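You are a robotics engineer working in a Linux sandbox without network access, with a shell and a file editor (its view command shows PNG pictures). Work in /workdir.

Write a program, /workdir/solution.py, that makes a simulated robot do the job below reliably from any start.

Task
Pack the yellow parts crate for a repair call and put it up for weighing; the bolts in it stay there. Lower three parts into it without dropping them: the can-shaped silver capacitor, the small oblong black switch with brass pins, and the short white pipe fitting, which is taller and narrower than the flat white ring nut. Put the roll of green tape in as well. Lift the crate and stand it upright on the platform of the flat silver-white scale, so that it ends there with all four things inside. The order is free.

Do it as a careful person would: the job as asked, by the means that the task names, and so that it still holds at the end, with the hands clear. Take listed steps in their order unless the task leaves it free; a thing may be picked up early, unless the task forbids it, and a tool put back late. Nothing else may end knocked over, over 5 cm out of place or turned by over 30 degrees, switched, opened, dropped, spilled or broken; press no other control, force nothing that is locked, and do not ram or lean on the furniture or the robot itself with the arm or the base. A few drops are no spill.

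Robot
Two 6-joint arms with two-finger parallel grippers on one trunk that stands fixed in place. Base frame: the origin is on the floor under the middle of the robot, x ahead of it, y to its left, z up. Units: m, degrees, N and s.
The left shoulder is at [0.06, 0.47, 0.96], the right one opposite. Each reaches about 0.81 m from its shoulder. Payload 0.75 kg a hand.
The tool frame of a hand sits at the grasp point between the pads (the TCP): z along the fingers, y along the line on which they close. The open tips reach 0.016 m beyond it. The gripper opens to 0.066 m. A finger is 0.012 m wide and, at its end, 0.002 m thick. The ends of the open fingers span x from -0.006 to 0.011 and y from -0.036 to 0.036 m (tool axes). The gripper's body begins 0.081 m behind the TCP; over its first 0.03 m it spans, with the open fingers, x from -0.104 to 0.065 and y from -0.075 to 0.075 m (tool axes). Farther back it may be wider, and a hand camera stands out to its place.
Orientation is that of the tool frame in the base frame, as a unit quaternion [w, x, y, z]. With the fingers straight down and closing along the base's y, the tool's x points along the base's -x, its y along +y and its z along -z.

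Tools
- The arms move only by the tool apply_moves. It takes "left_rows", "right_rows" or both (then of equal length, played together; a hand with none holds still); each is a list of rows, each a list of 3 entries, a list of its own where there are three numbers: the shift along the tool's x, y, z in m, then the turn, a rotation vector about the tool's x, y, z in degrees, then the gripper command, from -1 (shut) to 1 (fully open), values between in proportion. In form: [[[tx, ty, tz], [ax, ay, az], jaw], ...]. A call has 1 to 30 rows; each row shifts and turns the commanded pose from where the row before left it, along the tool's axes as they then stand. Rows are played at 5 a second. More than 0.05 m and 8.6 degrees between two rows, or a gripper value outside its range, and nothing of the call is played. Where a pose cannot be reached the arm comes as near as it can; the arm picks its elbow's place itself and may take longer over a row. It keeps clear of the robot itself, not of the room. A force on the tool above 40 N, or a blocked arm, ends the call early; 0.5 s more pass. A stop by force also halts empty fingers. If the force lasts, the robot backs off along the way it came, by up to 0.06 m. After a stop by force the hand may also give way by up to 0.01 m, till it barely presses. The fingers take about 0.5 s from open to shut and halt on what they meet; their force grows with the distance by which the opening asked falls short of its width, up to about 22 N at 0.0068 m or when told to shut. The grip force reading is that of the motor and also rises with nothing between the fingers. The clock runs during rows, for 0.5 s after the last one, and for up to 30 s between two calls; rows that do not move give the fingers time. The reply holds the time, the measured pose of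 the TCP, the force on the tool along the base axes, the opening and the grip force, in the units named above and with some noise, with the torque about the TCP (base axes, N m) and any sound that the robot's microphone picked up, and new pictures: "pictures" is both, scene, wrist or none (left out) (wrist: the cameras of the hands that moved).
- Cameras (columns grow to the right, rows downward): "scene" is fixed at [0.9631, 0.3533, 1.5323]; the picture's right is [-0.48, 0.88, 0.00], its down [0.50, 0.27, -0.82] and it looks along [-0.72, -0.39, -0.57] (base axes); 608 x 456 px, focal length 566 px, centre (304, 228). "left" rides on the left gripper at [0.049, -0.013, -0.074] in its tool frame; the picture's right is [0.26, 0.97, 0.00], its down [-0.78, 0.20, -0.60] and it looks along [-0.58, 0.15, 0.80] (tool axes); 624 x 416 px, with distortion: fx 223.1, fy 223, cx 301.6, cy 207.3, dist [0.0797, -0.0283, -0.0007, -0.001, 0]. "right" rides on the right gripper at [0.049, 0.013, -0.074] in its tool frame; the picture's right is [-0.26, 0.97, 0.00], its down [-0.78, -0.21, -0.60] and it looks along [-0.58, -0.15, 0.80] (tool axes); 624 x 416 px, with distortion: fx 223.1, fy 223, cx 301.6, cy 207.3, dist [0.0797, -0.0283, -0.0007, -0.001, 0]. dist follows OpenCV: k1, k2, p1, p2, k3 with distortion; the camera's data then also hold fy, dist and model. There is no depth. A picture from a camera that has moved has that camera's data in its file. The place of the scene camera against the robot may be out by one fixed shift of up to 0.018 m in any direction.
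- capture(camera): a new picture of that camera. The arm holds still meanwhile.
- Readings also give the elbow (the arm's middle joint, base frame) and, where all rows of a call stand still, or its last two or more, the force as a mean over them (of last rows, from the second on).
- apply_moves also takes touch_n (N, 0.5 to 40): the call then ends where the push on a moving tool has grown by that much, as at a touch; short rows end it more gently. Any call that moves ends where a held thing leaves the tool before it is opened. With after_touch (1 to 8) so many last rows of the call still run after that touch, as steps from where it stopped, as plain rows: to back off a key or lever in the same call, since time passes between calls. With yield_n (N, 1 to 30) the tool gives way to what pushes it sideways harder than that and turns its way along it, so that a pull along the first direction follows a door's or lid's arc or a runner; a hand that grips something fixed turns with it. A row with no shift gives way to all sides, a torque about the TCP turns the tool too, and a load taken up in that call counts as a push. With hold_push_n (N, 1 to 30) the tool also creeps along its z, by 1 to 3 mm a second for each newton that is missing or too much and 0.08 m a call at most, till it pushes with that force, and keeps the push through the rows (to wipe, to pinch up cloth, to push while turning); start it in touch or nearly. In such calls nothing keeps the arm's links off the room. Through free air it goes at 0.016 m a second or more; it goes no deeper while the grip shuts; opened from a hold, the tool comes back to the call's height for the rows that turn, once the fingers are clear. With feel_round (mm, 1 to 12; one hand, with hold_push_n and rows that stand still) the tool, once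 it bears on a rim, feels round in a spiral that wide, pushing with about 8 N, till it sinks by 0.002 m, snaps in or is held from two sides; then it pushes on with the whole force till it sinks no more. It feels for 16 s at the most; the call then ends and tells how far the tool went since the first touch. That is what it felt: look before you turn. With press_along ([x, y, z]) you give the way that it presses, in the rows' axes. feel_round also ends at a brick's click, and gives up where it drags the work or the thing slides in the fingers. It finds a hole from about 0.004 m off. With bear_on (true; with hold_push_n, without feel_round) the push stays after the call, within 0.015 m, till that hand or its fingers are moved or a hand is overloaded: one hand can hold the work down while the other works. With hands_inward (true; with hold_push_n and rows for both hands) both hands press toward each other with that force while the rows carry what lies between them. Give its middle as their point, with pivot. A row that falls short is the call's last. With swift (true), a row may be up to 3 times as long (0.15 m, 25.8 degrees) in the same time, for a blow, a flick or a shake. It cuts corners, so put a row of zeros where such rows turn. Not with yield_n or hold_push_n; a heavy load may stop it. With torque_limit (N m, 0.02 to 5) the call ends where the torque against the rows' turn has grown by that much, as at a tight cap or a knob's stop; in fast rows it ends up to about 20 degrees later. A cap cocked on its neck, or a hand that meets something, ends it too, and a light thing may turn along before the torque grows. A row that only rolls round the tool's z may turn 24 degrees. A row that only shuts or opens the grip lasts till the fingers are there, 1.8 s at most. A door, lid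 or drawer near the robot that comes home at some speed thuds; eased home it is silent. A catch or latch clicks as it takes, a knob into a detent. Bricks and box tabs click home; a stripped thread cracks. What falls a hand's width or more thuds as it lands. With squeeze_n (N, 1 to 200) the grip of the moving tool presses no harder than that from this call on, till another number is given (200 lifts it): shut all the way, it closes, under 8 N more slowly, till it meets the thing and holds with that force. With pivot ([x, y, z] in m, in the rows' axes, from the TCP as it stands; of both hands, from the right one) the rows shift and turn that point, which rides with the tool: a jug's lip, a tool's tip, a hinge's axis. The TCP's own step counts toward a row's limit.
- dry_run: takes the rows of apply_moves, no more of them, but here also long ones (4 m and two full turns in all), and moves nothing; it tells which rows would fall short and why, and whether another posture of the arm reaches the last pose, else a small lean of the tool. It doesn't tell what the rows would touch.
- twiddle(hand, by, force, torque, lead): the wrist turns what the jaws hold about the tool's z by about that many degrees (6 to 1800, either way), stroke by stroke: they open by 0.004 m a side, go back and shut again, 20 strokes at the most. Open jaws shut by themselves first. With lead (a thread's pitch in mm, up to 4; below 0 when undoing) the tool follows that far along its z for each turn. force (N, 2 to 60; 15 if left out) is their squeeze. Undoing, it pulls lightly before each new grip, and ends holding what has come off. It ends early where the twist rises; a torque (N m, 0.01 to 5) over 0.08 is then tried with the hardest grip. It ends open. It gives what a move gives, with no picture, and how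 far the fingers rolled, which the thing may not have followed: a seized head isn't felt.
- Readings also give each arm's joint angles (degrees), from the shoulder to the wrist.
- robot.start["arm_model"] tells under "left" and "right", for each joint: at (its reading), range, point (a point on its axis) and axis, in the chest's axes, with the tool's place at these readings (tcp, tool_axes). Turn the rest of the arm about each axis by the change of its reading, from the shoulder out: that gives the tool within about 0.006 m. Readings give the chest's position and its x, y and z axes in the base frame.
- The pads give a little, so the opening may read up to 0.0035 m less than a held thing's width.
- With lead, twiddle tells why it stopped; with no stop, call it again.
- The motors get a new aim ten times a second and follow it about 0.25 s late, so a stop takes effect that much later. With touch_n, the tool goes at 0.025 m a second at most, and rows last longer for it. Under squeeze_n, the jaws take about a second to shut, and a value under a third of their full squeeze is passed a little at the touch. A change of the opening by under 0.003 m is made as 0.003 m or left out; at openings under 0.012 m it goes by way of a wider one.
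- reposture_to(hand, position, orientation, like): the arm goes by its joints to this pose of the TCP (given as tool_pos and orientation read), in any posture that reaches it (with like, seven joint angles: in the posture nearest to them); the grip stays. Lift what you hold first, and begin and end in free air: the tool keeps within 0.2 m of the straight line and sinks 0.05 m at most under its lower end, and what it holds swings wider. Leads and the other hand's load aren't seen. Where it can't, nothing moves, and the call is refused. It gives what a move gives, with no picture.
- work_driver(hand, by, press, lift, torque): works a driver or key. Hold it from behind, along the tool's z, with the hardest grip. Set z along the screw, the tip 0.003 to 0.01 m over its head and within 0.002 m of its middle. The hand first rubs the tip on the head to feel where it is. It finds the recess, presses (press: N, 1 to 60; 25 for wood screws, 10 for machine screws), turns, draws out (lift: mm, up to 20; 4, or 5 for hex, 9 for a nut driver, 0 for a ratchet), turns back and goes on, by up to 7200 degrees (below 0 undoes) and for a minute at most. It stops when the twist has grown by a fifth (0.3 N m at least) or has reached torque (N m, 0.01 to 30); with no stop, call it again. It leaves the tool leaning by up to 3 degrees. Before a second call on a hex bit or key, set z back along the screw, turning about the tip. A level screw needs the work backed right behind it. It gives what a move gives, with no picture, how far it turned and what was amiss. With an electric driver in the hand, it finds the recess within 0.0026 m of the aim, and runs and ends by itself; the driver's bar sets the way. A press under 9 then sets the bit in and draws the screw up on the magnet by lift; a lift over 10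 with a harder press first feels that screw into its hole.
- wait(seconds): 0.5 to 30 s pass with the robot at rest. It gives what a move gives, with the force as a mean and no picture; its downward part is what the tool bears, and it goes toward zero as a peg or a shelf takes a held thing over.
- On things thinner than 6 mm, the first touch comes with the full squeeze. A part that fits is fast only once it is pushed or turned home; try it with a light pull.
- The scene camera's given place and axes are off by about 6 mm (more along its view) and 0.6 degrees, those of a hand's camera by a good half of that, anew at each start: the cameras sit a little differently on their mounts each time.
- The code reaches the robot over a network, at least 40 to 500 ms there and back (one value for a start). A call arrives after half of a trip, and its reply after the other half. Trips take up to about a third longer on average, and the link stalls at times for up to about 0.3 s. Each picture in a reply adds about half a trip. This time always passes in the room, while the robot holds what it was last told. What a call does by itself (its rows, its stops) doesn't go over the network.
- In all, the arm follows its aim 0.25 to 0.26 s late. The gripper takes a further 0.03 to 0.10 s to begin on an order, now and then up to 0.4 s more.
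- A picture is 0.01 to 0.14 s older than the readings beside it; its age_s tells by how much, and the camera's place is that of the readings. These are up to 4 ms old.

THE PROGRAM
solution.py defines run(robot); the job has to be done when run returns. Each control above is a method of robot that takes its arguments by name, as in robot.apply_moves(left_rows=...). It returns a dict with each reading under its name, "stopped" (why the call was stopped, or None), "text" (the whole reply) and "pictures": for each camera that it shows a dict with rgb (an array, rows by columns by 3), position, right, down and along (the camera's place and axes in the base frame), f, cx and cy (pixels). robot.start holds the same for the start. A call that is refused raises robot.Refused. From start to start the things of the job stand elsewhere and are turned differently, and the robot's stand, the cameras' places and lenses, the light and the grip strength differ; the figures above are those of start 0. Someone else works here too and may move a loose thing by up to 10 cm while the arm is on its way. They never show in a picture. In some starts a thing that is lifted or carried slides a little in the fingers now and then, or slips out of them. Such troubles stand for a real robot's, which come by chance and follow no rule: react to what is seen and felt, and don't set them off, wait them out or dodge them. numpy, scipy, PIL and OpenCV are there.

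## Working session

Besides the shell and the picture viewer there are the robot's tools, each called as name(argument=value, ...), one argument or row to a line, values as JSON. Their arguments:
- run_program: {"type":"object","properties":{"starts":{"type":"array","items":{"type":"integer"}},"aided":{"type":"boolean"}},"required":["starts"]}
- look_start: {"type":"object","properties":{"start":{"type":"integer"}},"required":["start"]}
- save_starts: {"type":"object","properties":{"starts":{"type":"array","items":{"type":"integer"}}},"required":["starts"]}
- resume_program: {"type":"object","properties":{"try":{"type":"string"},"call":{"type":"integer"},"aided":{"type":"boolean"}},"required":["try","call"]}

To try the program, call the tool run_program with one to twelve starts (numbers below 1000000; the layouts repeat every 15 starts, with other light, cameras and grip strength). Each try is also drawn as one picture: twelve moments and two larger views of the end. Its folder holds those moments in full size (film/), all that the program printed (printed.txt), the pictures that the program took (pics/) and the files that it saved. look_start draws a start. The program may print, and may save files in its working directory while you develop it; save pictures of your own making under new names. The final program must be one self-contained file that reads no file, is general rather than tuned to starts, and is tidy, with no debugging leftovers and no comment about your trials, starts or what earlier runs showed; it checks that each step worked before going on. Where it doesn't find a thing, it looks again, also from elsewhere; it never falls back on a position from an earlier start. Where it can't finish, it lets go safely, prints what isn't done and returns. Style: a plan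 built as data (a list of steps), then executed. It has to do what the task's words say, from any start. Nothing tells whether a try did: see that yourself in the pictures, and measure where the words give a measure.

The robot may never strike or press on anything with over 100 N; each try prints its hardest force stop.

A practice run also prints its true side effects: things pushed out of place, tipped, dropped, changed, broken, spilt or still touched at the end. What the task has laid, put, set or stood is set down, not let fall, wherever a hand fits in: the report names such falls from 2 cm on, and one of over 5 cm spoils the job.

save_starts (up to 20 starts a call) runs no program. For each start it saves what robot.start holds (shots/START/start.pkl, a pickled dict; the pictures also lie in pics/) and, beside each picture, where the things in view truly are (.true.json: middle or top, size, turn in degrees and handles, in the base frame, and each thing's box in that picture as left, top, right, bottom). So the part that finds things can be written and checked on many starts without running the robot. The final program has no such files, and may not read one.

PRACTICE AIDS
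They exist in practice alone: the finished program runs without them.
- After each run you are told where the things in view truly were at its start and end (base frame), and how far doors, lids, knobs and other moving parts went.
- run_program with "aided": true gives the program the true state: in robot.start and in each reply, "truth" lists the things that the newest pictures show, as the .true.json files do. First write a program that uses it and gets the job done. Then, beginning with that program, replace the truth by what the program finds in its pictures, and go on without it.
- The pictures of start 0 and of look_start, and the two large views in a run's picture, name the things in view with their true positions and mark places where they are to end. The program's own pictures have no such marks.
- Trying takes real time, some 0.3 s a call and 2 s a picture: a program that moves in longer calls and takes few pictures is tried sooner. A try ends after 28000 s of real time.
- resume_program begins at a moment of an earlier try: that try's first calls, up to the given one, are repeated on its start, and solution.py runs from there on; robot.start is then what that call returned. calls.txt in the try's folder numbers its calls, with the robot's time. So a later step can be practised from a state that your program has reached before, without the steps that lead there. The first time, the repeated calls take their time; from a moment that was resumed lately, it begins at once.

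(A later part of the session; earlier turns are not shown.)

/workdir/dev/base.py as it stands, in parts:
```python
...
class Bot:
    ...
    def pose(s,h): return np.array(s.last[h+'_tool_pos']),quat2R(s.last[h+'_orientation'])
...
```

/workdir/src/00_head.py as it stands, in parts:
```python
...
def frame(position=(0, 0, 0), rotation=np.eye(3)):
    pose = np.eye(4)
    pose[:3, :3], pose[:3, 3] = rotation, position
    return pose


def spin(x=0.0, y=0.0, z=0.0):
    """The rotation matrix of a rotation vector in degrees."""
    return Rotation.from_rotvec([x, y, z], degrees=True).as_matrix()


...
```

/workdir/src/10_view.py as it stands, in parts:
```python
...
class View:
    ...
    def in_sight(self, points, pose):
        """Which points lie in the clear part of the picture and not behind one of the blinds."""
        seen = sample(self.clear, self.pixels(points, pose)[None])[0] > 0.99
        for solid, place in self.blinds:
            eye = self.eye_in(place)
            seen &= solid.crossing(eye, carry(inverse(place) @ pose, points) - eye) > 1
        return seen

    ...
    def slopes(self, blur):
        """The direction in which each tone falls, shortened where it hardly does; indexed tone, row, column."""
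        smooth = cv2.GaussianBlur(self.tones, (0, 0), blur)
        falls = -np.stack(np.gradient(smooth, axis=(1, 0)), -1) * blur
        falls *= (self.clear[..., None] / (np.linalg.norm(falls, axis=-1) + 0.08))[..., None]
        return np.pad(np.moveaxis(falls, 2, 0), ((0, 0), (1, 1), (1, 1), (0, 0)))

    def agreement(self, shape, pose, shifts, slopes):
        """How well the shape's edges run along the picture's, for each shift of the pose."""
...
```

View /workdir/dev/a.png

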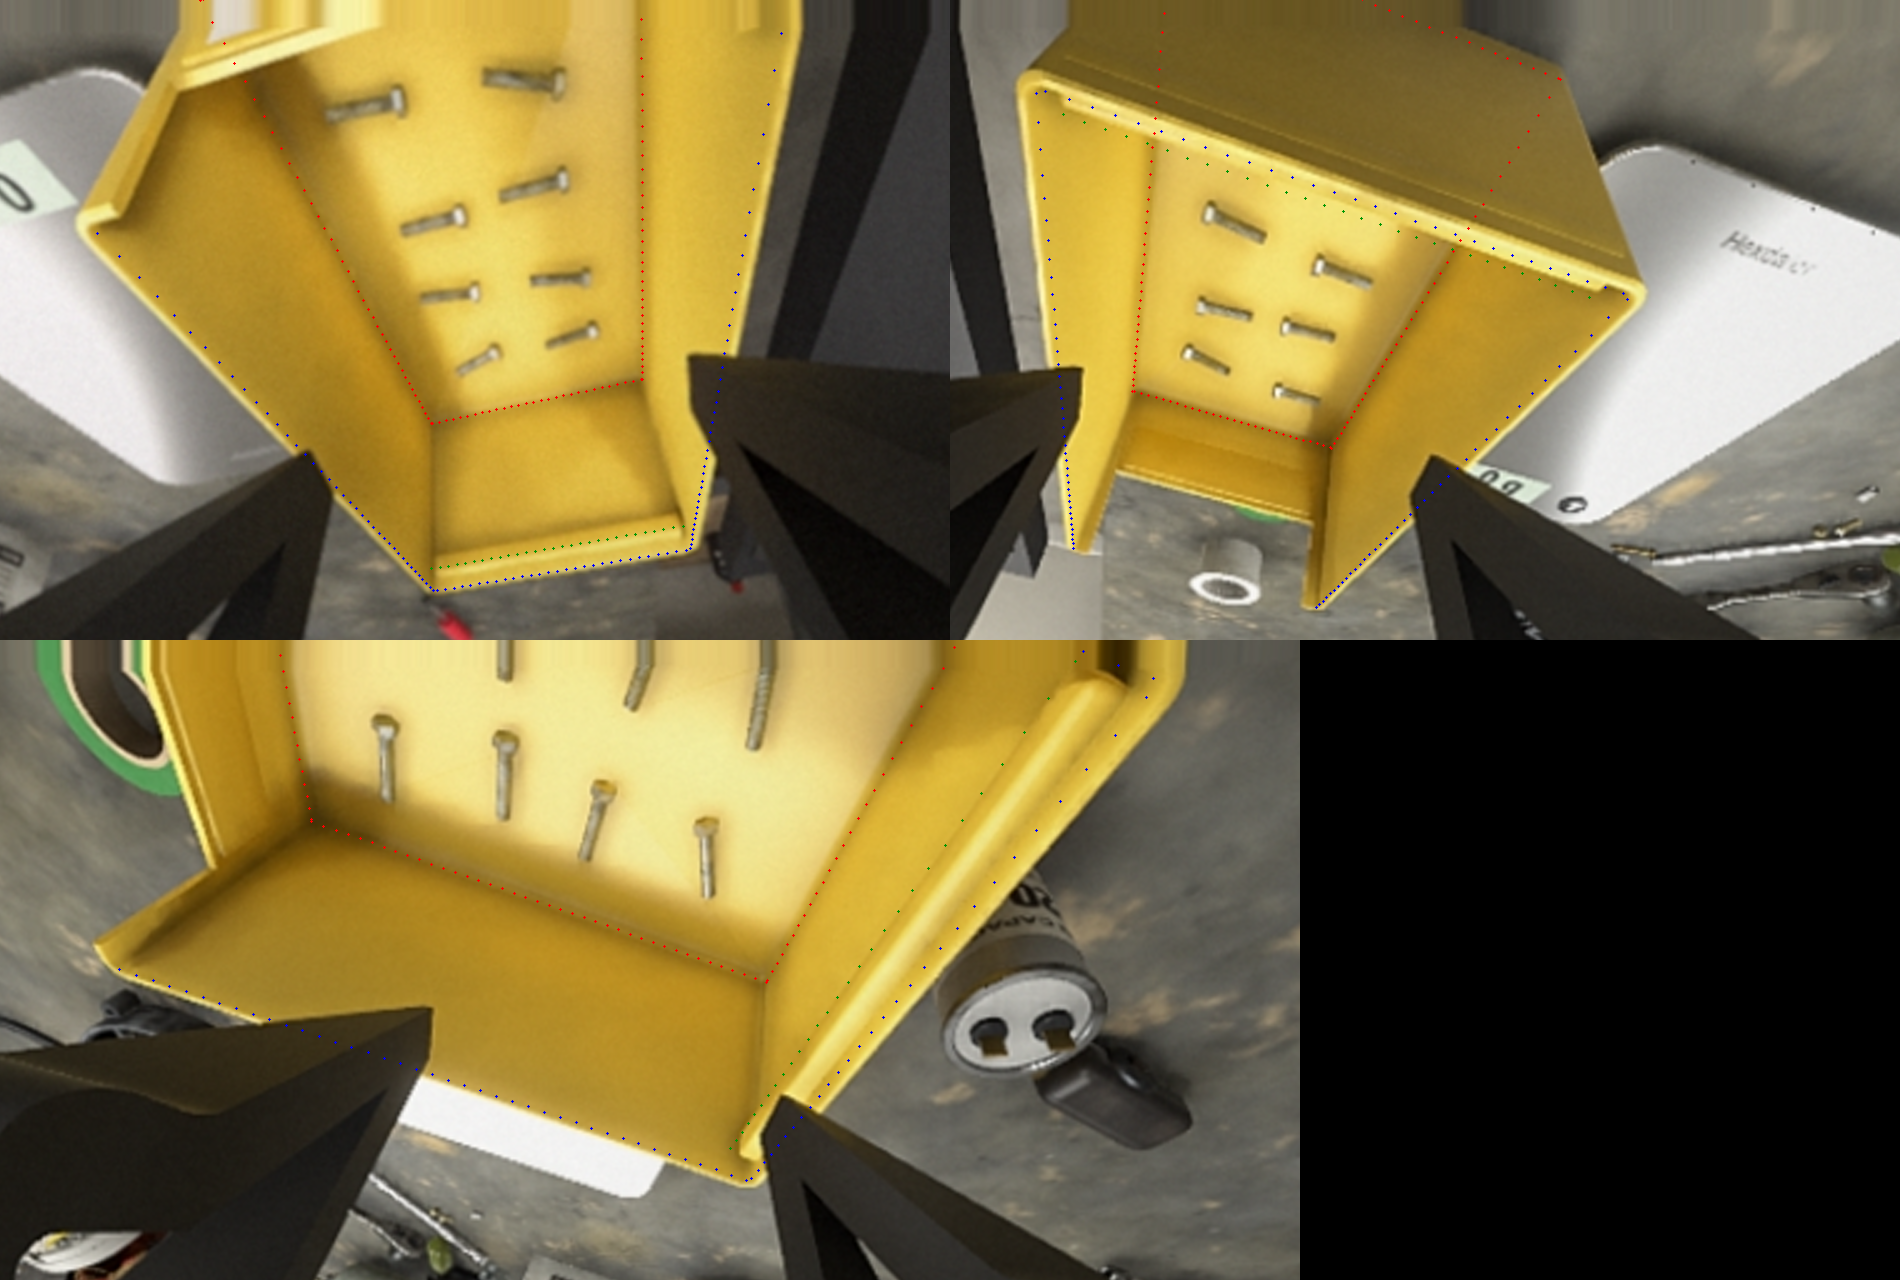

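```bash
cd /workdir; ls -la . src dev; cat src/00_head.py; cat src/05_shapes.py
```

```text
.:
total 40
drwxr-xr-x  8 agent agent 4096 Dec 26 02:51 .
drwxr-xr-x 22 root  root  4096 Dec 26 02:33 ..
drwxr-xr-x  2 agent agent 4096 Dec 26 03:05 dev
drwxr-xr-x  2 agent agent 4096 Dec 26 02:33 pics
drwxr-xr-x  7 agent agent 4096 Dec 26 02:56 runs
drwxr-xr-x 62 agent agent 4096 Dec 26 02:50 shots
-rw-r--r--  1 agent agent 4501 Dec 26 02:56 solution.py
drwxr-xr-x  2 agent agent 4096 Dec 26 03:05 src
drwxr-xr-x  3 agent agent 4096 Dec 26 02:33 start0

dev:
total 11708
drwxr-xr-x 2 agent agent    4096 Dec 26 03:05 .
drwxr-xr-x 8 agent agent    4096 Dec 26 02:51 ..
-rw-r--r-- 1 agent agent 2127816 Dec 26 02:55 a.png
-rw-r--r-- 1 agent agent 1769513 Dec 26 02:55 b.png
-rw-r--r-- 1 agent agent    2741 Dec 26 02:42 base.py
-rw-r--r-- 1 agent agent    1224 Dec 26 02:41 e1.py
-rw-r--r-- 1 agent agent    1262 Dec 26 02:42 e2.py
-rw-r--r-- 1 agent agent    1304 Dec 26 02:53 e3.py
-rw-r--r-- 1 agent agent    1760 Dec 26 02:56 e4.py
-rw-r--r-- 1 agent agent     335 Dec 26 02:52 env.py
-rw-r--r-- 1 agent agent    3360 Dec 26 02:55 proto.py
-rw-r--r-- 1 agent agent 4016485 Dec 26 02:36 sc0.png
-rw-r--r-- 1 agent agent 3996288 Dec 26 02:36 sc1.png
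-rw-r--r-- 1 agent agent    1164 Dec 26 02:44 sheet.py
-rw-r--r-- 1 agent agent     771 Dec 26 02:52 t1.py
-rw-r--r-- 1 agent agent     571 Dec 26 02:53 t2.py
-rw-r--r-- 1 agent agent    2377 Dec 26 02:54 t3.py
-rw-r--r-- 1 agent agent    1388 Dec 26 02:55 t4.py
-rw-r--r-- 1 agent agent     912 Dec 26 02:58 t5.py
-rw-r--r-- 1 agent agent     767 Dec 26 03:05 t6.py
-rw-r--r-- 1 agent agent    1452 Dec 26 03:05 tools.py

src:
total 36
drwxr-xr-x 2 agent agent  4096 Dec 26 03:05 .
drwxr-xr-x 8 agent agent  4096 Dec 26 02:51 ..
-rw-r--r-- 1 agent agent  5100 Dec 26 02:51 00_head.py
-rw-r--r-- 1 agent agent  6637 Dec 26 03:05 05_shapes.py
-rw-r--r-- 1 agent agent 11428 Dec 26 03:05 10_view.py
"""Pack the yellow parts crate and stand it on the scale.

Things are found by matching their known shapes in the pictures.  Every grasp and every set-down is
aimed with the hand's own camera, because the joint readings are some degrees off.  Lengths are in
metres, angles in degrees, and a pose is a 4 x 4 matrix.
"""
from dataclasses import dataclass, field

import cv2
import numpy as np
from scipy.spatial import ConvexHull
from scipy.spatial.transform import Rotation

BENCH_Z = 0.86


# ---------------------------------------------------------------------------------------------
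# Geometry
# ---------------------------------------------------------------------------------------------

def frame(position=(0, 0, 0), rotation=np.eye(3)):
    pose = np.eye(4)
    pose[:3, :3], pose[:3, 3] = rotation, position
    return pose


def spin(x=0.0, y=0.0, z=0.0):
    """The rotation matrix of a rotation vector in degrees."""
    return Rotation.from_rotvec([x, y, z], degrees=True).as_matrix()


def turn_of(rotation):
    return Rotation.from_matrix(rotation[:3, :3]).as_rotvec(degrees=True)


def inverse(pose):
    return frame(-pose[:3, :3].T @ pose[:3, 3], pose[:3, :3].T)


def carry(pose, points):
    return np.asarray(points) @ pose[:3, :3].T + pose[:3, 3]


def shifted(pose, by):
    return frame(pose[:3, 3] + by, pose[:3, :3])


def nudged(pose, change):
    """The pose moved by change[:3] and turned about its own origin by change[3:], in outer axes."""
    return frame(pose[:3, 3] + change[:3], spin(*change[3:]) @ pose[:3, :3])


def difference(pose, reference):
    """The change that nudges the reference onto the pose."""
    return np.r_[pose[:3, 3] - reference[:3, 3], turn_of(pose[:3, :3] @ reference[:3, :3].T)]


def between(start, end, share):
    return nudged(start, share * difference(end, start))


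def standing(x, y, yaw=0.0, z=BENCH_Z):
    return frame((x, y, z), spin(z=yaw))


def yaw_of(pose):
    return float(np.degrees(np.arctan2(pose[1, 0], pose[0, 0])))


def wrapped(angle, period=360.0):
    return (angle + period / 2) % period - period / 2


def unit(vectors):
    return vectors / (np.linalg.norm(vectors, axis=-1, keepdims=True) + 1e-12)


def circle(radius, z, count=32, centre=(0, 0)):
    angle = np.linspace(0, 2 * np.pi, count, endpoint=False)
    return np.c_[centre[0] + radius * np.cos(angle), centre[1] + radius * np.sin(angle), np.full(count, z)]


def rounded(half_x, half_y, radius, z, per_corner=4):
    """The outline of a level rectangle with round corners."""
    points = []
    for k, (sx, sy) in enumerate(((1, 1), (-1, 1), (-1, -1), (1, -1))):
        for angle in np.radians(90 * k + np.linspace(0, 90, per_corner)):
            points.append((sx * (half_x - radius) + radius * np.cos(angle),
                           sy * (half_y - radius) + radius * np.sin(angle), z))
    return np.array(points)


class Solid:
    """The convex hull of some points, with samples along its edges."""

    def __init__(self, *points, spacing=0.003):
        hull = ConvexHull(np.vstack(points))
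        self.corners = hull.points[hull.vertices]
        self.planes = np.unique(hull.equations.round(6), axis=0)
        samples = []
        for face, (corners, neighbours) in enumerate(zip(hull.simplices, hull.neighbors)):
            for k, other in enumerate(neighbours):
                one, two = hull.equations[face, :3], hull.equations[other, :3]
                if other > face and one @ two < 0.9999:
                    a, b = hull.points[np.delete(corners, k)]
                    count = int(np.ceil(np.linalg.norm(b - a) / spacing))
                    samples += [(a + (b - a) * (i + 0.5) / count, unit(b - a), one, two) for i in range(count)]
        self.points, self.tangents, self.faces_a, self.faces_b = np.array(samples).transpose(1, 0, 2)

    def outline(self, eye):
        """The edge samples on the outline seen from the eye, and the outward direction at each."""
        sight = self.points - eye
        seen = np.sum(self.faces_a * sight, 1) * np.sum(self.faces_b * sight, 1) < 0
        outward = unit(np.cross(self.tangents[seen], sight[seen]))
        outward *= np.sign(np.sum(outward * (self.faces_a + self.faces_b)[seen], 1))[:, None]
        return self.points[seen], outward

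    def crossing(self, eye, rays):
        """Where each ray from the eye enters the solid, in ray lengths; infinite if it misses."""
        slope = rays @ self.planes[:, :3].T
        slope[np.abs(slope) < 1e-12] = 1e-12
        at = -(self.planes[:, :3] @ eye + self.planes[:, 3]) / slope
        enter = np.where(slope < 0, at, 0).max(1)
        leave = np.where(slope > 0, at, np.inf).min(1)
        return np.where(enter < leave, enter, np.inf)


def outline_of(solids, eye):
    """The outline of several solids together: points and outward directions."""
    points, outward = map(np.vstack, zip(*(solid.outline(eye) for solid in solids)))
    free = np.ones(len(points), bool)
    for solid in solids:
        free &= np.isinf(solid.crossing(eye, points + 0.0005 * outward - eye))
    return points[free], outward[free]


# ---------------------------------------------------------------------------------------------
# What the things look like
# ---------------------------------------------------------------------------------------------

YELLOW, GREEN, LIGHT, DARK = range(4)


def tones_of(rgb):
    """How yellow, green, light and dark each pixel is; a difference of 1 is a clear contrast."""
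    red, green, blue = np.moveaxis(np.maximum(rgb, 0), -1, 0)
    return np.dstack([(np.minimum(red, 1.15 * green) - blue) / 50,
                      (green - np.maximum(red, blue)) / 30,
                      np.log(np.minimum(np.minimum(red, green), blue) + 40) / 0.3,
                      np.log(np.maximum(np.maximum(red, green), blue) + 10) / -0.3]).astype(np.float32)


@dataclass
class Outline:
    """The outline of solids.  The tone falls toward the outside (sign 1) or may go either way (0)."""
    solids: list
    tone: int
    sign: int = 1

    def seen_from(self, eye):
        return outline_of(self.solids, eye)


@dataclass
class Rim:
    """A circular edge on a top face.  The tone falls (sign 1) or rises (-1) outward, or either (0)."""
    radius: float
    z: float
    tone: int
    sign: int = 1
    centre: tuple = (0, 0)

    def seen_from(self, eye):
        points = circle(self.radius, self.z, int(2100 * self.radius), self.centre)
        radial = points - [*self.centre, self.z]
        outward = unit(np.cross(np.cross([0, 0, 1], radial), points - eye))
        return points, outward * np.sign(np.sum(outward * radial, 1))[:, None]


@dataclass
class Mark:
    """Most of the high points show more of the tone, by the step, than the lowest share of the low ones."""
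    tone: int
    high: np.ndarray
    low: np.ndarray
    step: float
    share: float = 0.5


@dataclass
class Grip:
    """Where the fingertips go in the thing's frame, the width they meet there and the opening to come with."""
    tips: tuple
    width: float
    opening: float


@dataclass(eq=False)
class Shape:
    """A thing in one way of lying.  Its frame has the origin on the support under its middle, z up."""
    size: tuple
    edges: list
    marks: list
    grips: list = field(default_factory=list)
    yaw_range: float = 360
    stands: bool = False

    def seen_from(self, eye):
        """Samples of the edges: points, outward directions, tones and signs."""
        parts = [(*edge.seen_from(eye), edge) for edge in self.edges]
        return (np.vstack([points for points, _, _ in parts]), np.vstack([outward for _, outward, _ in parts]),
                np.concatenate([[edge.tone] * len(points) for points, _, edge in parts]).astype(int),
                np.concatenate([[edge.sign] * len(points) for points, _, edge in parts]))


def patch(half_x, half_y, z, centre=(0, 0), count=5):
    xs, ys = np.meshgrid(np.linspace(-half_x, half_x, count), np.linspace(-half_y, half_y, count))
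    return np.c_[centre[0] + xs.ravel(), centre[1] + ys.ravel(), np.full(xs.size, z)]


def disc(radius, x, z):
    """A circle round an axis that runs along x at height z."""
    return circle(radius, x, 24)[:, [2, 0, 1]] + [0, 0, z]


def crate_shape():
    top, foot = rounded(0.0757, 0.119, 0.006, 0.125), rounded(0.0737, 0.1165, 0.006, 0.0)
    solids = [Solid(foot, foot + (top - foot) * 0.068 / 0.125), Solid(top[top[:, 1] > 0], foot[foot[:, 1] > 0])]
    for side in (1, -1):
        solids.append(Solid(top[top[:, 0] * side > 0], foot[foot[:, 0] * side > 0],
                            [(side * 0.0637, -0.119, 0.125), (side * 0.0617, -0.1165, 0.0)]))
    return Shape((0.0757, 0.119, 0.125), [Outline(solids, YELLOW)], [])


def scale_shape():
    plate = Solid(rounded(0.085, 0.11, 0.018, 0.018, 6), rounded(0.085, 0.11, 0.018, 0.0165, 6))
    return Shape((0.085, 0.11, 0.018), [Outline([plate], LIGHT, 0)], [], yaw_range=180)


def tape_shapes():
    roll = Solid(circle(0.031, 0), circle(0.031, 0.019))
    top = circle(0.025, 0.019, 16)
    flat = Shape((0.031, 0.031, 0.019), [Outline([roll], GREEN), Rim(0.0185, 0.019, GREEN, -1)],
                 [Mark(GREEN, top, circle(0.04, 0.019, 16), 0.7), Mark(GREEN, top, circle(0.014, 0.019, 8), 0.7)],
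                 [Grip((0, side * 0.0235, 0.007), 0.015, 0.036) for side in (1, -1)], yaw_range=0)
    wheel = Solid(disc(0.031, -0.0095, 0.031), disc(0.031, 0.0095, 0.031))
    on_edge = Shape((0.0095, 0.031, 0.062), [Outline([wheel], GREEN)],
                    [Mark(GREEN, patch(0.005, 0.012, 0.06), patch(0.05, 0.05, 0.03, count=2), 0.7)],
                    [], yaw_range=180)
    return [flat, on_edge]


def fitting_shapes():
    shapes = []
    for outer, bore in ((0.034, 0.0235), (0.030, 0.0243)):
        top = circle((outer + bore) / 2, 0.042, 16)
        shapes.append(Shape((0.034, 0.034, 0.042), [Rim(outer, 0.042, LIGHT), Rim(bore, 0.042, LIGHT, -1)],
                            [Mark(LIGHT, top, circle(0.043, 0.042, 16), 1.0)],
                            [Grip((0, side * (outer + bore) / 2, 0.028), outer - bore, 0.04) for side in (1, -1)],
                            yaw_range=0))
    return shapes


def capacitor_shapes():
    can = Solid(circle(0.019, 0), circle(0.0195, 0.087))
    lid = circle(0.0145, 0.087, 16)
    upright = Shape((0.0195, 0.0195, 0.099), [Outline([can], LIGHT, 0), Rim(0.0185, 0.087, LIGHT)],
                    [Mark(LIGHT, lid, patch(0.008, 0.008, 0.09, count=7), 1.0, 0.12),
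                     Mark(LIGHT, lid, circle(0.028, 0.087, 16), 0.3, 0.4)],
                    [Grip((0, 0, 0.066), 0.038, 0.066)], yaw_range=0, stands=True)
    return [upright]


def switch_shapes():
    shapes = []
    for side in (1, -1):
        body = Solid(*(rounded(0.0325 - inset, 0.013 - inset, 0.006 - inset, z)
                       for inset, z in ((0.004, 0), (0, 0.005), (0, 0.021), (0.004, 0.026))))
        port = Solid(*(circle(radius, side * y, 12)[:, [0, 2, 1]] + [0.008, 0, 0.013]
                       for radius, y in ((0.011, 0.012), (0.011, 0.017), (0.006, 0.021))))
        pins = [Solid(patch(0.005, 0.003, z, (0.039, y), 2), patch(0.005, 0.003, z + 0.001, (0.039, y), 2))
                for y, z in ((0.0055, 0.0125), (-0.0055, 0.0125))]
        shapes.append(Shape((0.042, 0.019, 0.026), [Outline([body, port], DARK), Outline(pins, YELLOW)],
                            [Mark(DARK, patch(0.026, 0.009, 0.016), rounded(0.05, 0.032, 0.02, 0.013), 0.5)],
                            [Grip((-0.012, 0, 0.009), 0.026, 0.06)]))
    return shapes


CRATE, SCALE = crate_shape(), scale_shape()
SHAPES = {"tape": tape_shapes(), "fitting": fitting_shapes(),
          "capacitor": capacitor_shapes(), "switch": switch_shapes()}
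```

```bash
cd /workdir; cat src/10_view.py; cat dev/env.py dev/tools.py dev/t6.py dev/sheet.py dev/base.py
```

```text
# ---------------------------------------------------------------------------------------------
# Finding shapes in pictures
# ---------------------------------------------------------------------------------------------

def sample(image, pixels):
    """The image's values at an array of pixels of two dimensions; 0 outside it."""
    pixels = np.clip(pixels, -1e4, 1e4).astype(np.float32)
    return cv2.remap(image, pixels[..., 0], pixels[..., 1], cv2.INTER_LINEAR)


def camera_pose(picture):
    axes = np.c_[picture["right"], picture["down"], picture["along"]]
    return frame(picture["position"], Rotation.from_matrix(axes).as_matrix())


@dataclass
class Match:
    """A shape fitted to a picture."""
    shape: Shape
    pose: np.ndarray
    correction: np.ndarray   # the change to the camera's pose that goes with it
    support: float           # the share of the visible edge samples that lie on an edge in the picture
    visible: float           # the share of the edge samples that are in sight
    marked: bool             # whether the shape's marks show

    def good(self, support=0.6, visible=0.5):
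        return self.marked and self.support >= support and self.visible >= visible


class View:
    """One picture without its lens distortion.

    The camera's pose may be off by about `doubt` (three shifts, three turns about the pivot).
    """

    def __init__(self, picture, pose, pivot, doubt):
        self.pose, self.pivot, self.doubt = pose, np.array(pivot), np.array(doubt, float)
        self.f, self.centre = picture["f"], np.array([picture["cx"], picture["cy"]]) - 0.5
        self.rgb = picture["rgb"].astype(np.float32)
        self.clear = np.ones(self.rgb.shape[:2], np.float32)
        self.blinds = []
        if "dist" in picture:
            wanted = np.array([[self.f, 0, self.centre[0]], [0, self.f, self.centre[1]], [0, 0, 1]])
            lens = wanted.copy()
            lens[1, 1] = picture["fy"]
            maps = cv2.initUndistortRectifyMap(lens, np.array(picture["dist"]), None, wanted,
                                               self.clear.shape[::-1], cv2.CV_32FC1)
            self.rgb = cv2.remap(self.rgb, *maps, cv2.INTER_CUBIC, borderMode=cv2.BORDER_REPLICATE)
            self.clear = cv2.remap(self.clear, *maps, cv2.INTER_NEAREST)
        self.tones = tones_of(cv2.GaussianBlur(self.rgb, (0, 0), 0.6))

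    def pixels(self, points, pose=np.eye(4)):
        """Where points, given in the frame of the pose, lie in the picture."""
        seen = carry(inverse(self.pose) @ pose, points)
        return self.centre + self.f * seen[..., :2] / np.maximum(seen[..., 2:], 1e-4)

    def rays(self, pixels):
        flat = (np.asarray(pixels, float) - self.centre) / self.f
        return np.concatenate([flat, np.ones_like(flat[..., :1])], -1) @ self.pose[:3, :3].T

    def on_level(self, pixels, z):
        """The points at height z that these pixels show."""
        rays = self.rays(pixels)
        return self.pose[:3, 3] + rays * ((z - self.pose[2, 3]) / np.minimum(rays[..., 2:], -1e-3))

    def eye_in(self, pose):
        return carry(inverse(pose), self.pose[:3, 3])

    def cover(self, solids, pose, margin):
        """Leave out the pixels that show these solids, and a margin round them."""
        height, width = self.clear.shape
        coarse = np.dstack(np.meshgrid(np.arange(1, width, 3), np.arange(1, height, 3)))
        rays = self.rays(coarse).reshape(-1, 3) @ pose[:3, :3]
        hit = np.any([np.isfinite(solid.crossing(self.eye_in(pose), rays)) for solid in solids], 0)
        hit = cv2.resize(hit.reshape(coarse.shape[:2]).astype(np.uint8), (width, height),
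                         interpolation=cv2.INTER_NEAREST)
        self.clear[cv2.dilate(hit, np.ones((2 * margin + 1,) * 2, np.uint8)) > 0] = 0

    def in_sight(self, points, pose):
        """Which points lie in the clear part of the picture and not behind one of the blinds."""
        seen = sample(self.clear, self.pixels(points, pose)[None])[0] > 0.99
        for solid, place in self.blinds:
            eye = self.eye_in(place)
            seen &= solid.crossing(eye, carry(inverse(place) @ pose, points) - eye) > 1
        return seen

    def normals(self, points, outward, pose):
        """The edges' outward normals in the picture."""
        pixels = self.pixels(points, pose)
        along = unit(self.pixels(points + 1e-4 * unit(np.cross(outward, points - self.eye_in(pose))), pose) - pixels)
        normals = along[:, ::-1] * [1, -1]
        return normals * np.sign(np.sum(normals * (self.pixels(points + 1e-4 * outward, pose) - pixels), 1))[:, None]

    def marks_show(self, shape, pose):
        for mark in shape.marks:
            high, low = (sample(self.tones, self.pixels(points, pose)[None])[0, self.in_sight(points, pose), mark.tone]
                         for points in (mark.high, mark.low))
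            if not len(high) or not len(low) or np.median(high) - np.quantile(low, mark.share) < mark.step:
                return False
        return True

    def measure(self, shape, pose, reach):
        """Look for the shape's edges within so many pixels of where the pose puts them.

        Gives the edge points that were found, their pixels and normals, how many were in sight and
        how many there are.
        """
        points, outward, tones, signs = shape.seen_from(self.eye_in(pose))
        pixels, normals = self.pixels(points, pose), self.normals(points, outward, pose)
        offsets = np.arange(-reach - 2.0, reach + 3.0)
        lines = pixels[:, None] + normals[:, None] * offsets[:, None]
        across = (normals[:, ::-1] * [1, -1])[:, None]
        rows = np.arange(len(points))
        values = sum(sample(self.tones, lines + k * across) for k in (-1, 0, 1))[rows, :, tones] / 3
        clear = sample(self.clear, lines) > 0.99
        drop = (values[:, :-2] - values[:, 2:]) * (clear[:, :-2] & clear[:, 2:])
        drop = np.where(signs[:, None] == 0, np.abs(drop), drop * signs[:, None])
        best = 1 + np.argmax(drop[:, 1:-1] * (1 - 0.4 * (offsets[2:-2] / reach) ** 2), 1)
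        before, peak, after = (drop[rows, best + k] for k in (-1, 0, 1))
        offset = offsets[best + 1] + np.clip((before - after) / 2 / np.minimum(before - 2 * peak + after, -1e-4), -1, 1)
        visible = self.in_sight(points, pose) & clear[:, reach + 1:reach + 4].all(1)
        found = visible & (peak > 0.2)
        return (points[found], (pixels + normals * offset[:, None])[found], normals[found],
                int(visible.sum()), len(points))

    def fit(self, shape, pose, looseness, reaches=(6, 4, 3, 3)):
        """Move the shape (by about `looseness`) and the camera (by about its doubt) till the edges agree."""
        spread, state, pivot = np.r_[self.doubt, looseness], np.zeros(12), frame(self.pivot)

        def apparent():
            change = state * spread
            return pivot @ inverse(nudged(pivot, change[:6])) @ nudged(pose, change[6:])

        for reach in reaches:
            points, targets, normals, visible, total = self.measure(shape, apparent(), reach)
            noise = max(0.7, reach / 5)
            for _ in range(3 if len(points) > 5 else 0):
                now = apparent()
                pixels, world = self.pixels(points, now), carry(now, points)
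                misses = np.sum((pixels - targets) * normals, 1)
                slope = np.c_[self.f * normals, -np.sum((pixels - self.centre) * normals, 1)] @ self.pose[:3, :3].T
                slope /= ((world - self.pose[:3, 3]) @ self.pose[:3, 2])[:, None]
                jacobian = spread * np.c_[-slope, -np.radians(np.cross(world - self.pivot, slope)),
                                          slope, np.radians(np.cross(world - now[:3, 3], slope))]
                weights = min(1, 40 / len(points)) / (noise ** 2 + misses ** 2)
                state -= np.linalg.solve(jacobian.T @ (jacobian * weights[:, None]) + np.eye(12),
                                         jacobian.T @ (weights * misses) + state)
        now, change = apparent(), state * spread
        misses = np.sum((self.pixels(points, now) - targets) * normals, 1)
        tolerance = max(1.2, 0.001 * self.f / np.linalg.norm(self.eye_in(now)))
        return Match(shape, nudged(pose, change[6:]), change[:6], np.sum(np.abs(misses) < tolerance) / max(visible, 1),
                     visible / total, self.marks_show(shape, now))

    def search(self, shape, area, z, count=6):
        """Matches of the shape, standing at height z anywhere in the area (x from, to, y from, to), best first."""
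        extent = max(shape.size[:2])
        step = 0.006 if extent > 0.06 else 0.003
        yaws = np.arange(0, max(shape.yaw_range, 1), 6 if extent > 0.06 else 15)
        slopes = {}
        guesses = []
        for x in np.arange(area[0], area[1], 0.12):
            for y in np.arange(area[2], area[3], 0.12):
                spots = np.dstack(np.meshgrid(np.arange(x, min(x + 0.12, area[1]), step),
                                              np.arange(y, min(y + 0.12, area[3]), step), [z])).reshape(-1, 3)
                if extent < 0.06:
                    spots = spots[self.in_sight(spots + [0, 0, shape.size[2]], np.eye(4))]
                if len(spots):
                    middle = spots.mean(0)
                    blur = max(1, round(0.6 * step * self.f / np.linalg.norm(middle - self.pose[:3, 3])))
                    if blur not in slopes:
                        slopes[blur] = self.slopes(blur)
                    for yaw in yaws:
                        scores = self.agreement(shape, frame(middle, spin(z=yaw)), spots - middle, slopes[blur])
                        guesses.append((scores.max(), *spots[scores.argmax()], yaw))
        chosen = []
        for _, x, y, _, yaw in sorted(guesses, reverse=True):
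            if len(chosen) < count and all(np.hypot(x - u, y - v) > extent / 2 or abs(wrapped(yaw - w)) > 100
                                           for u, v, w in chosen):
                chosen.append((x, y, yaw))
        matches = [self.fit(shape, standing(x, y, yaw, z), (0.02, 0.02, 0.002, 1, 1, 15)) for x, y, yaw in chosen]
        return sorted(matches, key=lambda match: (not match.marked, -match.support * match.visible ** 0.5))

    def slopes(self, blur):
        """The direction in which each tone falls, shortened where it hardly does; indexed tone, row, column."""
        smooth = cv2.GaussianBlur(self.tones, (0, 0), blur)
        falls = -np.stack(np.gradient(smooth, axis=(1, 0)), -1) * blur
        falls *= (self.clear[..., None] / (np.linalg.norm(falls, axis=-1) + 0.08))[..., None]
        return np.pad(np.moveaxis(falls, 2, 0), ((0, 0), (1, 1), (1, 1), (0, 0)))

    def agreement(self, shape, pose, shifts, slopes):
        """How well the shape's edges run along the picture's, for each shift of the pose."""
        points, outward, tones, signs = shape.seen_from(self.eye_in(pose))
        points, outward, tones, signs = (part[::max(1, len(signs) // 48)] for part in (points, outward, tones, signs))
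        pixels = self.pixels(carry(pose, points) + shifts[:, None]) + 1.5
        pixels = np.clip(pixels, 0, np.array(slopes.shape[2:0:-1]) - 1).astype(int)
        along = np.einsum("spi,pi->sp", slopes[tones, pixels[..., 1], pixels[..., 0]], self.normals(points, outward, pose))
        return np.mean(np.where(signs == 0, along ** 2, signs * along * np.abs(along)), 1)
import sys; sys.path.insert(0,'/workdir/dev')
from sheet import *
for _f in sorted(glob.glob('/workdir/src/*.py')): exec(compile(open(_f).read(),_f,'exec'))
np.set_printoptions(precision=4,suppress=True,linewidth=200)
def toolpose(st,c): return frame(st[c+'_tool_pos'],Rotation.from_quat(np.roll(st[c+'_orientation'],-1)).as_matrix())
from env import *
import time
TRUE={'tape':'insulating tape','fitting':'union tailpiece','capacitor':'run capacitor','switch':'pressure switch','crate':'parts bin','scale':'kitchen scale'}
def finger_solids(gap):
    return [Solid([(x,sg*(gap/2+y),z) for hx,ys,z in [(.006,(0.001,.003),.016),(.029,(.007,.028),-.05),(.022,(.008,.028),-.081)] for x in (-hx,hx) for y in ys]) for sg in (1,-1)]
def mkview(r,c,doubt=None,err=np.zeros(6)):
    p=r['pictures'][c]; C=camera_pose(p)
    if c=='scene': return View(p,C,C[:3,3],doubt or [.0]*3+[.0]*3)
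    T=toolpose(r,c); T2=nudged(T,err); v=View(p,T2@inverse(T)@C,T2[:3,3],doubt or [.003]*3+[1]*3); v.cover(finger_solids(r[c+'_finger_gap']),T2,5); return v
def cpose(t): return standing(*t['centre'][:2],t['yaw'])
def apparent(v,m): return frame(v.pivot)@inverse(nudged(frame(v.pivot),m.correction))@m.pose
def overlay(v,m,sc=3,size=None,text=''):
    P=apparent(v,m); im=cv2.resize((v.rgb*(0.7+0.3*v.clear[...,None])).clip(0,255).astype(np.uint8),None,fx=sc,fy=sc,interpolation=cv2.INTER_CUBIC)
    pts=m.shape.seen_from(v.eye_in(P))[0]; U=(v.pixels(pts,P)+.5)*sc-.5
    for u in U: cv2.circle(im,tuple(u.clip(-1e4,1e4).round().astype(int)),1,(255,0,0),-1 if sc>2 else 0)
    if size:
        c=((U.min(0)+U.max(0))/2).clip(0,im.shape[1::-1]).astype(int); im=crop(im,[*c,*c],size).copy()
    cv2.putText(im,f'{text} {m.support:.2f} {m.visible:.2f} {int(m.marked)}',(2,14),0,0.5,(0,255,255),1)
    return im
from tools import *
ims=[]
for run in ('006_start7','006_start9'):
    for t,r in pickle.load(open(f'../runs/{run}/log.pkl','rb')):
        for c in r['pictures']:
            if t=='crate': continue
            n=[k for k,x in TRUE.items() if x==t][0]; tr=[x for x in r['truth'] if x['name']==t][0]
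            v=mkview(r,c); x,y=tr['centre'][:2]; t0=time.time()
            m=v.search(SHAPES[n][0],(x-.06,x+.06,y-.06,y+.06),BENCH_Z)[0]
            m=v.fit(m.shape,m.pose,(.02,.02,.004,1,1,10))
            print(n,((m.pose[:3,3]-[x,y,.86])*1000).round(1),round(wrapped(yaw_of(m.pose)-tr['yaw'])),(m.correction*[1e3,1e3,1e3,1,1,1]).round(1),round(m.support,2),m.marked,round(time.time()-t0,2))
            ims.append(overlay(v,m,2.8,380))
save('a.png',sheet(ims,5))
import pickle,sys,cv2,numpy as np
def sheet(ims,cols,scale=1):
    ims=[cv2.resize(i,None,fx=scale,fy=scale,interpolation=cv2.INTER_AREA if scale<1 else cv2.INTER_CUBIC) for i in ims]
    h=max(i.shape[0] for i in ims);w=max(i.shape[1] for i in ims)
    rows=(len(ims)+cols-1)//cols
    out=np.zeros((rows*h,cols*w,3),np.uint8)
    for k,i in enumerate(ims):
        out[k//cols*h:k//cols*h+i.shape[0],k%cols*w:k%cols*w+i.shape[1]]=i
    return out
def save(p,im): cv2.imwrite(p,im[...,::-1])
def load(s): return pickle.load(open(f'/workdir/shots/{s}/start.pkl','rb'))
import json,glob
def truth(s):
    seen={}
    for f in sorted(glob.glob(f'/workdir/shots/{s}/pics/*.true.json')):
        for t in json.load(open(f))['things']:
            if t['name']!='hex bolt': seen[t['name']]=t
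    return seen
def box(s,name,cam='scene'):
    for t in json.load(open(f'/workdir/shots/{s}/pics/000_{cam}.true.json'))['things']:
        if t['name']==name and 'box' in t: return t['box']
def crop(im,b,size):
    cx,cy=(b[0]+b[2])//2,(b[1]+b[3])//2; p=np.pad(im,((size,size),(size,size),(0,0)))
    return p[cy+size-size//2:cy+size+size//2,cx+size-size//2:cx+size+size//2]
import numpy as np, pickle
from scipy.spatial.transform import Rotation as Rot
def quat2R(q): return Rot.from_quat([q[1],q[2],q[3],q[0]]).as_matrix()
def rot(axis,deg):
    v=np.zeros(3); v['xyz'.index(axis)]=np.radians(deg); return Rot.from_rotvec(v).as_matrix()
DOWN=np.diag([-1.,1.,-1.])
def tool(yaw=0,fwd=0,side=0):
    return rot('z',yaw)@rot('y',-fwd)@rot('x',side)@DOWN
class Bot:
    def __init__(s,robot):
        s.r=robot; s.last=robot.start; s.jaw={'left':1.,'right':1.}; s.log=[]
    def pose(s,h): return np.array(s.last[h+'_tool_pos']),quat2R(s.last[h+'_orientation'])
    def rows(s,h,p,R,step=0.04,turn=7,n=None):
        p0,R0=s.pose(h); rv=Rot.from_matrix(R0.T@R).as_rotvec()
        if n is None: n=int(max(1,np.ceil(np.linalg.norm(p-p0)/step),np.ceil(np.degrees(np.linalg.norm(rv))/turn)))
        out=[]
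        for k in range(n):
            Rk=R0@Rot.from_rotvec(rv*k/n).as_matrix()
            out.append([(Rk.T@(p-p0)/n).tolist(),np.degrees(rv/n).tolist(),s.jaw[h]])
        return out
    def note(s,tag,rep):
        s.last=rep; s.log.append((tag,rep))
    def go(s,h,p,R,pictures='none',tag='',step=0.04,still=0,**kw):
        p=np.array(p,float); rows=s.rows(h,p,R,step)+[[[0,0,0],[0,0,0],s.jaw[h]]]*still
        while rows:
            rep=s.r.apply_moves(**{h+'_rows':rows[:30]},pictures=pictures if len(rows)<=30 else 'none',**kw); rows=rows[30:]
            s.note(tag,rep)
            if rep['stopped']: break
        q,Q=s.pose(h)
        print(tag,h,'t',rep['t'],'pos',q,'err',np.round((q-p)*1000,1),'rot',np.round(np.degrees(Rot.from_matrix(Q@R.T).as_rotvec()),1),'F',rep[h+'_contact_force'],'gap',rep[h+'_finger_gap'],rep['stopped'] or '')
        return rep
    def grip(s,h,jaw,pictures='none',**kw):
        s.jaw[h]=jaw; rep=s.r.apply_moves(**{h+'_rows':[[[0,0,0],[0,0,0],jaw]]},pictures=pictures,**kw); s.note('grip',rep)
        print('grip',h,jaw,'t',rep['t'],'gap',rep[h+'_finger_gap'],'f',rep[h+'_gripper_force'],'pos',rep[h+'_tool_pos'],rep['stopped'] or ''); return rep
    def snap(s,cam,tag=''):
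        rep=s.r.capture(camera=cam); s.log.append((tag,rep)); return rep
    def save(s,name='log.pkl'): pickle.dump(s.log,open(name,'wb'))
def ik(h,p,R):
    sg=1 if h=='left' else -1
    d=np.array(p)-0.1997*R[:,2]-[0.06,0.47*sg,0.96]; L=np.linalg.norm(d); az=np.arctan2(d[1],d[0]); r=np.hypot(d[0],d[1])
    L1,L2=0.3059,0.3; Lc=min(L,0.6058)
    th=np.arctan2(r,d[2]); a=np.arccos((L1**2+Lc**2-L2**2)/(2*L1*Lc)); b=np.arccos((L2**2+Lc**2-L1**2)/(2*L2*Lc))
    fa=th+b
    F=rot('z',np.degrees(az))@rot('y',np.degrees(fa))
    M=F.T@R
    e=Rot.from_matrix(M).as_euler('ZYZ',degrees=True)
    return round(L,3),np.round([np.degrees(az),np.degrees(th-a)-11.31,np.degrees(a+b)+11.31,*e],1)
```

```bash
cd /workdir; python3 - <<'E'
import re
p='src/10_view.py'; s=open(p).read()
old=s[s.index("        for x in np.arange(area[0], area[1], 0.12):"):s.index("        chosen = []")]
new='''        xs, ys = np.arange(area[0], area[1], step), np.arange(area[2], area[3], step)
        for tile_xs in np.array_split(xs, 1 + int(np.ptp(xs) / 0.125)):
            for tile_ys in np.array_split(ys, 1 + int(np.ptp(ys) / 0.125)):
                spots = np.dstack(np.meshgrid(tile_xs, tile_ys, [z])).reshape(-1, 3)
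                if extent < 0.06:
                    spots = spots[self.in_sight(spots + [0, 0, shape.size[2]], np.eye(4))]
                if len(spots):
                    middle = spots.mean(0)
                    blur = max(1, round(0.6 * step * self.f / np.linalg.norm(middle - self.pose[:3, 3])))
                    if blur not in slopes:
                        slopes[blur] = self.slopes(blur)
                    for yaw in yaws:
                        scores = self.agreement(shape, frame(middle, spin(z=yaw)), spots - middle, slopes[blur])
                        guesses.append((scores.max(), *spots[scores.argmax()], yaw))
'''
s=s.replace(old,new).replace("np.dstack(np.meshgrid(tile_xs, tile_ys, [z])).reshape(-1, 3)","np.stack(np.meshgrid(tile_xs, tile_ys, [z]), -1).reshape(-1, 3)")
open(p,'w').write(s)
E
cd dev; python3 t6.py
```

```text
fitting [-7.7  5.2  2.4] -105 [ 0.  -0.  -1.1 -0.4 -0.  -0. ] 0.98 True 0.05
tape [-9.2  5.6  1.9] 16 [ 0.  -0.  -0.6 -0.1  0.6 -0. ] 0.71 True 0.04
tape [-8.1  3.7  1.9] 12 [-0.  -0.  -0.6 -0.3  0.2  0. ] 0.72 True 0.04
capacitor [ 4.  -7.5  3.3] 108 [-0.   0.  -1.4  0.5  1.2 -0. ] 0.8 True 0.04
capacitor [ 8.6 -6.6 -4.2] 106 [-0.   0.   1.7  0.4  0.9 -0. ] 0.63 True 0.04
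switch [10.4 -7.2  0.5] 1 [ 0.   0.  -0.2  0.3 -0.3  0. ] 0.72 True 0.23
switch [ 9.3 -6.  -0.5] 2 [ 0.   0.   0.2  0.3 -0.4  0. ] 0.55 True 0.24
fitting [-6.2 -2.4  0.7] -164 [ 0.  -0.  -0.3 -0.5 -0.5 -0. ] 0.98 True 0.05
fitting [-4.6 -4.4  0. ] -164 [ 0.  -0.  -0.  -0.6 -0.5 -0. ] 0.98 True 0.04
tape [-9.3 -3.4  0.3] 139 [-0.  -0.  -0.1 -0.   0.6  0. ] 0.78 True 0.04
tape [-4.7 -5.7  0.7] 139 [ 0.  -0.  -0.2 -0.2 -0.1  0. ] 0.73 True 0.04
capacitor [ 5.  -6.  -4.8] 74 [-0.1  0.   2.6 -0.6  0.8  0.1] 0.66 True 0.05
capacitor [ 7.6 -2.9 -8.8] 83 [-0.1 -0.   3.5 -0.1  0.7  0. ] 0.66 True 0.04
switch [-1.4 -0.9 -2.5] 180 [ 0.  -0.   0.9  0.2  0.4  0. ] 0.56 True 0.21
switch [-1.8 -0.3 -3.2] 0 [-0.  -0.   1.1 -0.4 -0.1  0. ] 0.67 True 0.23
```

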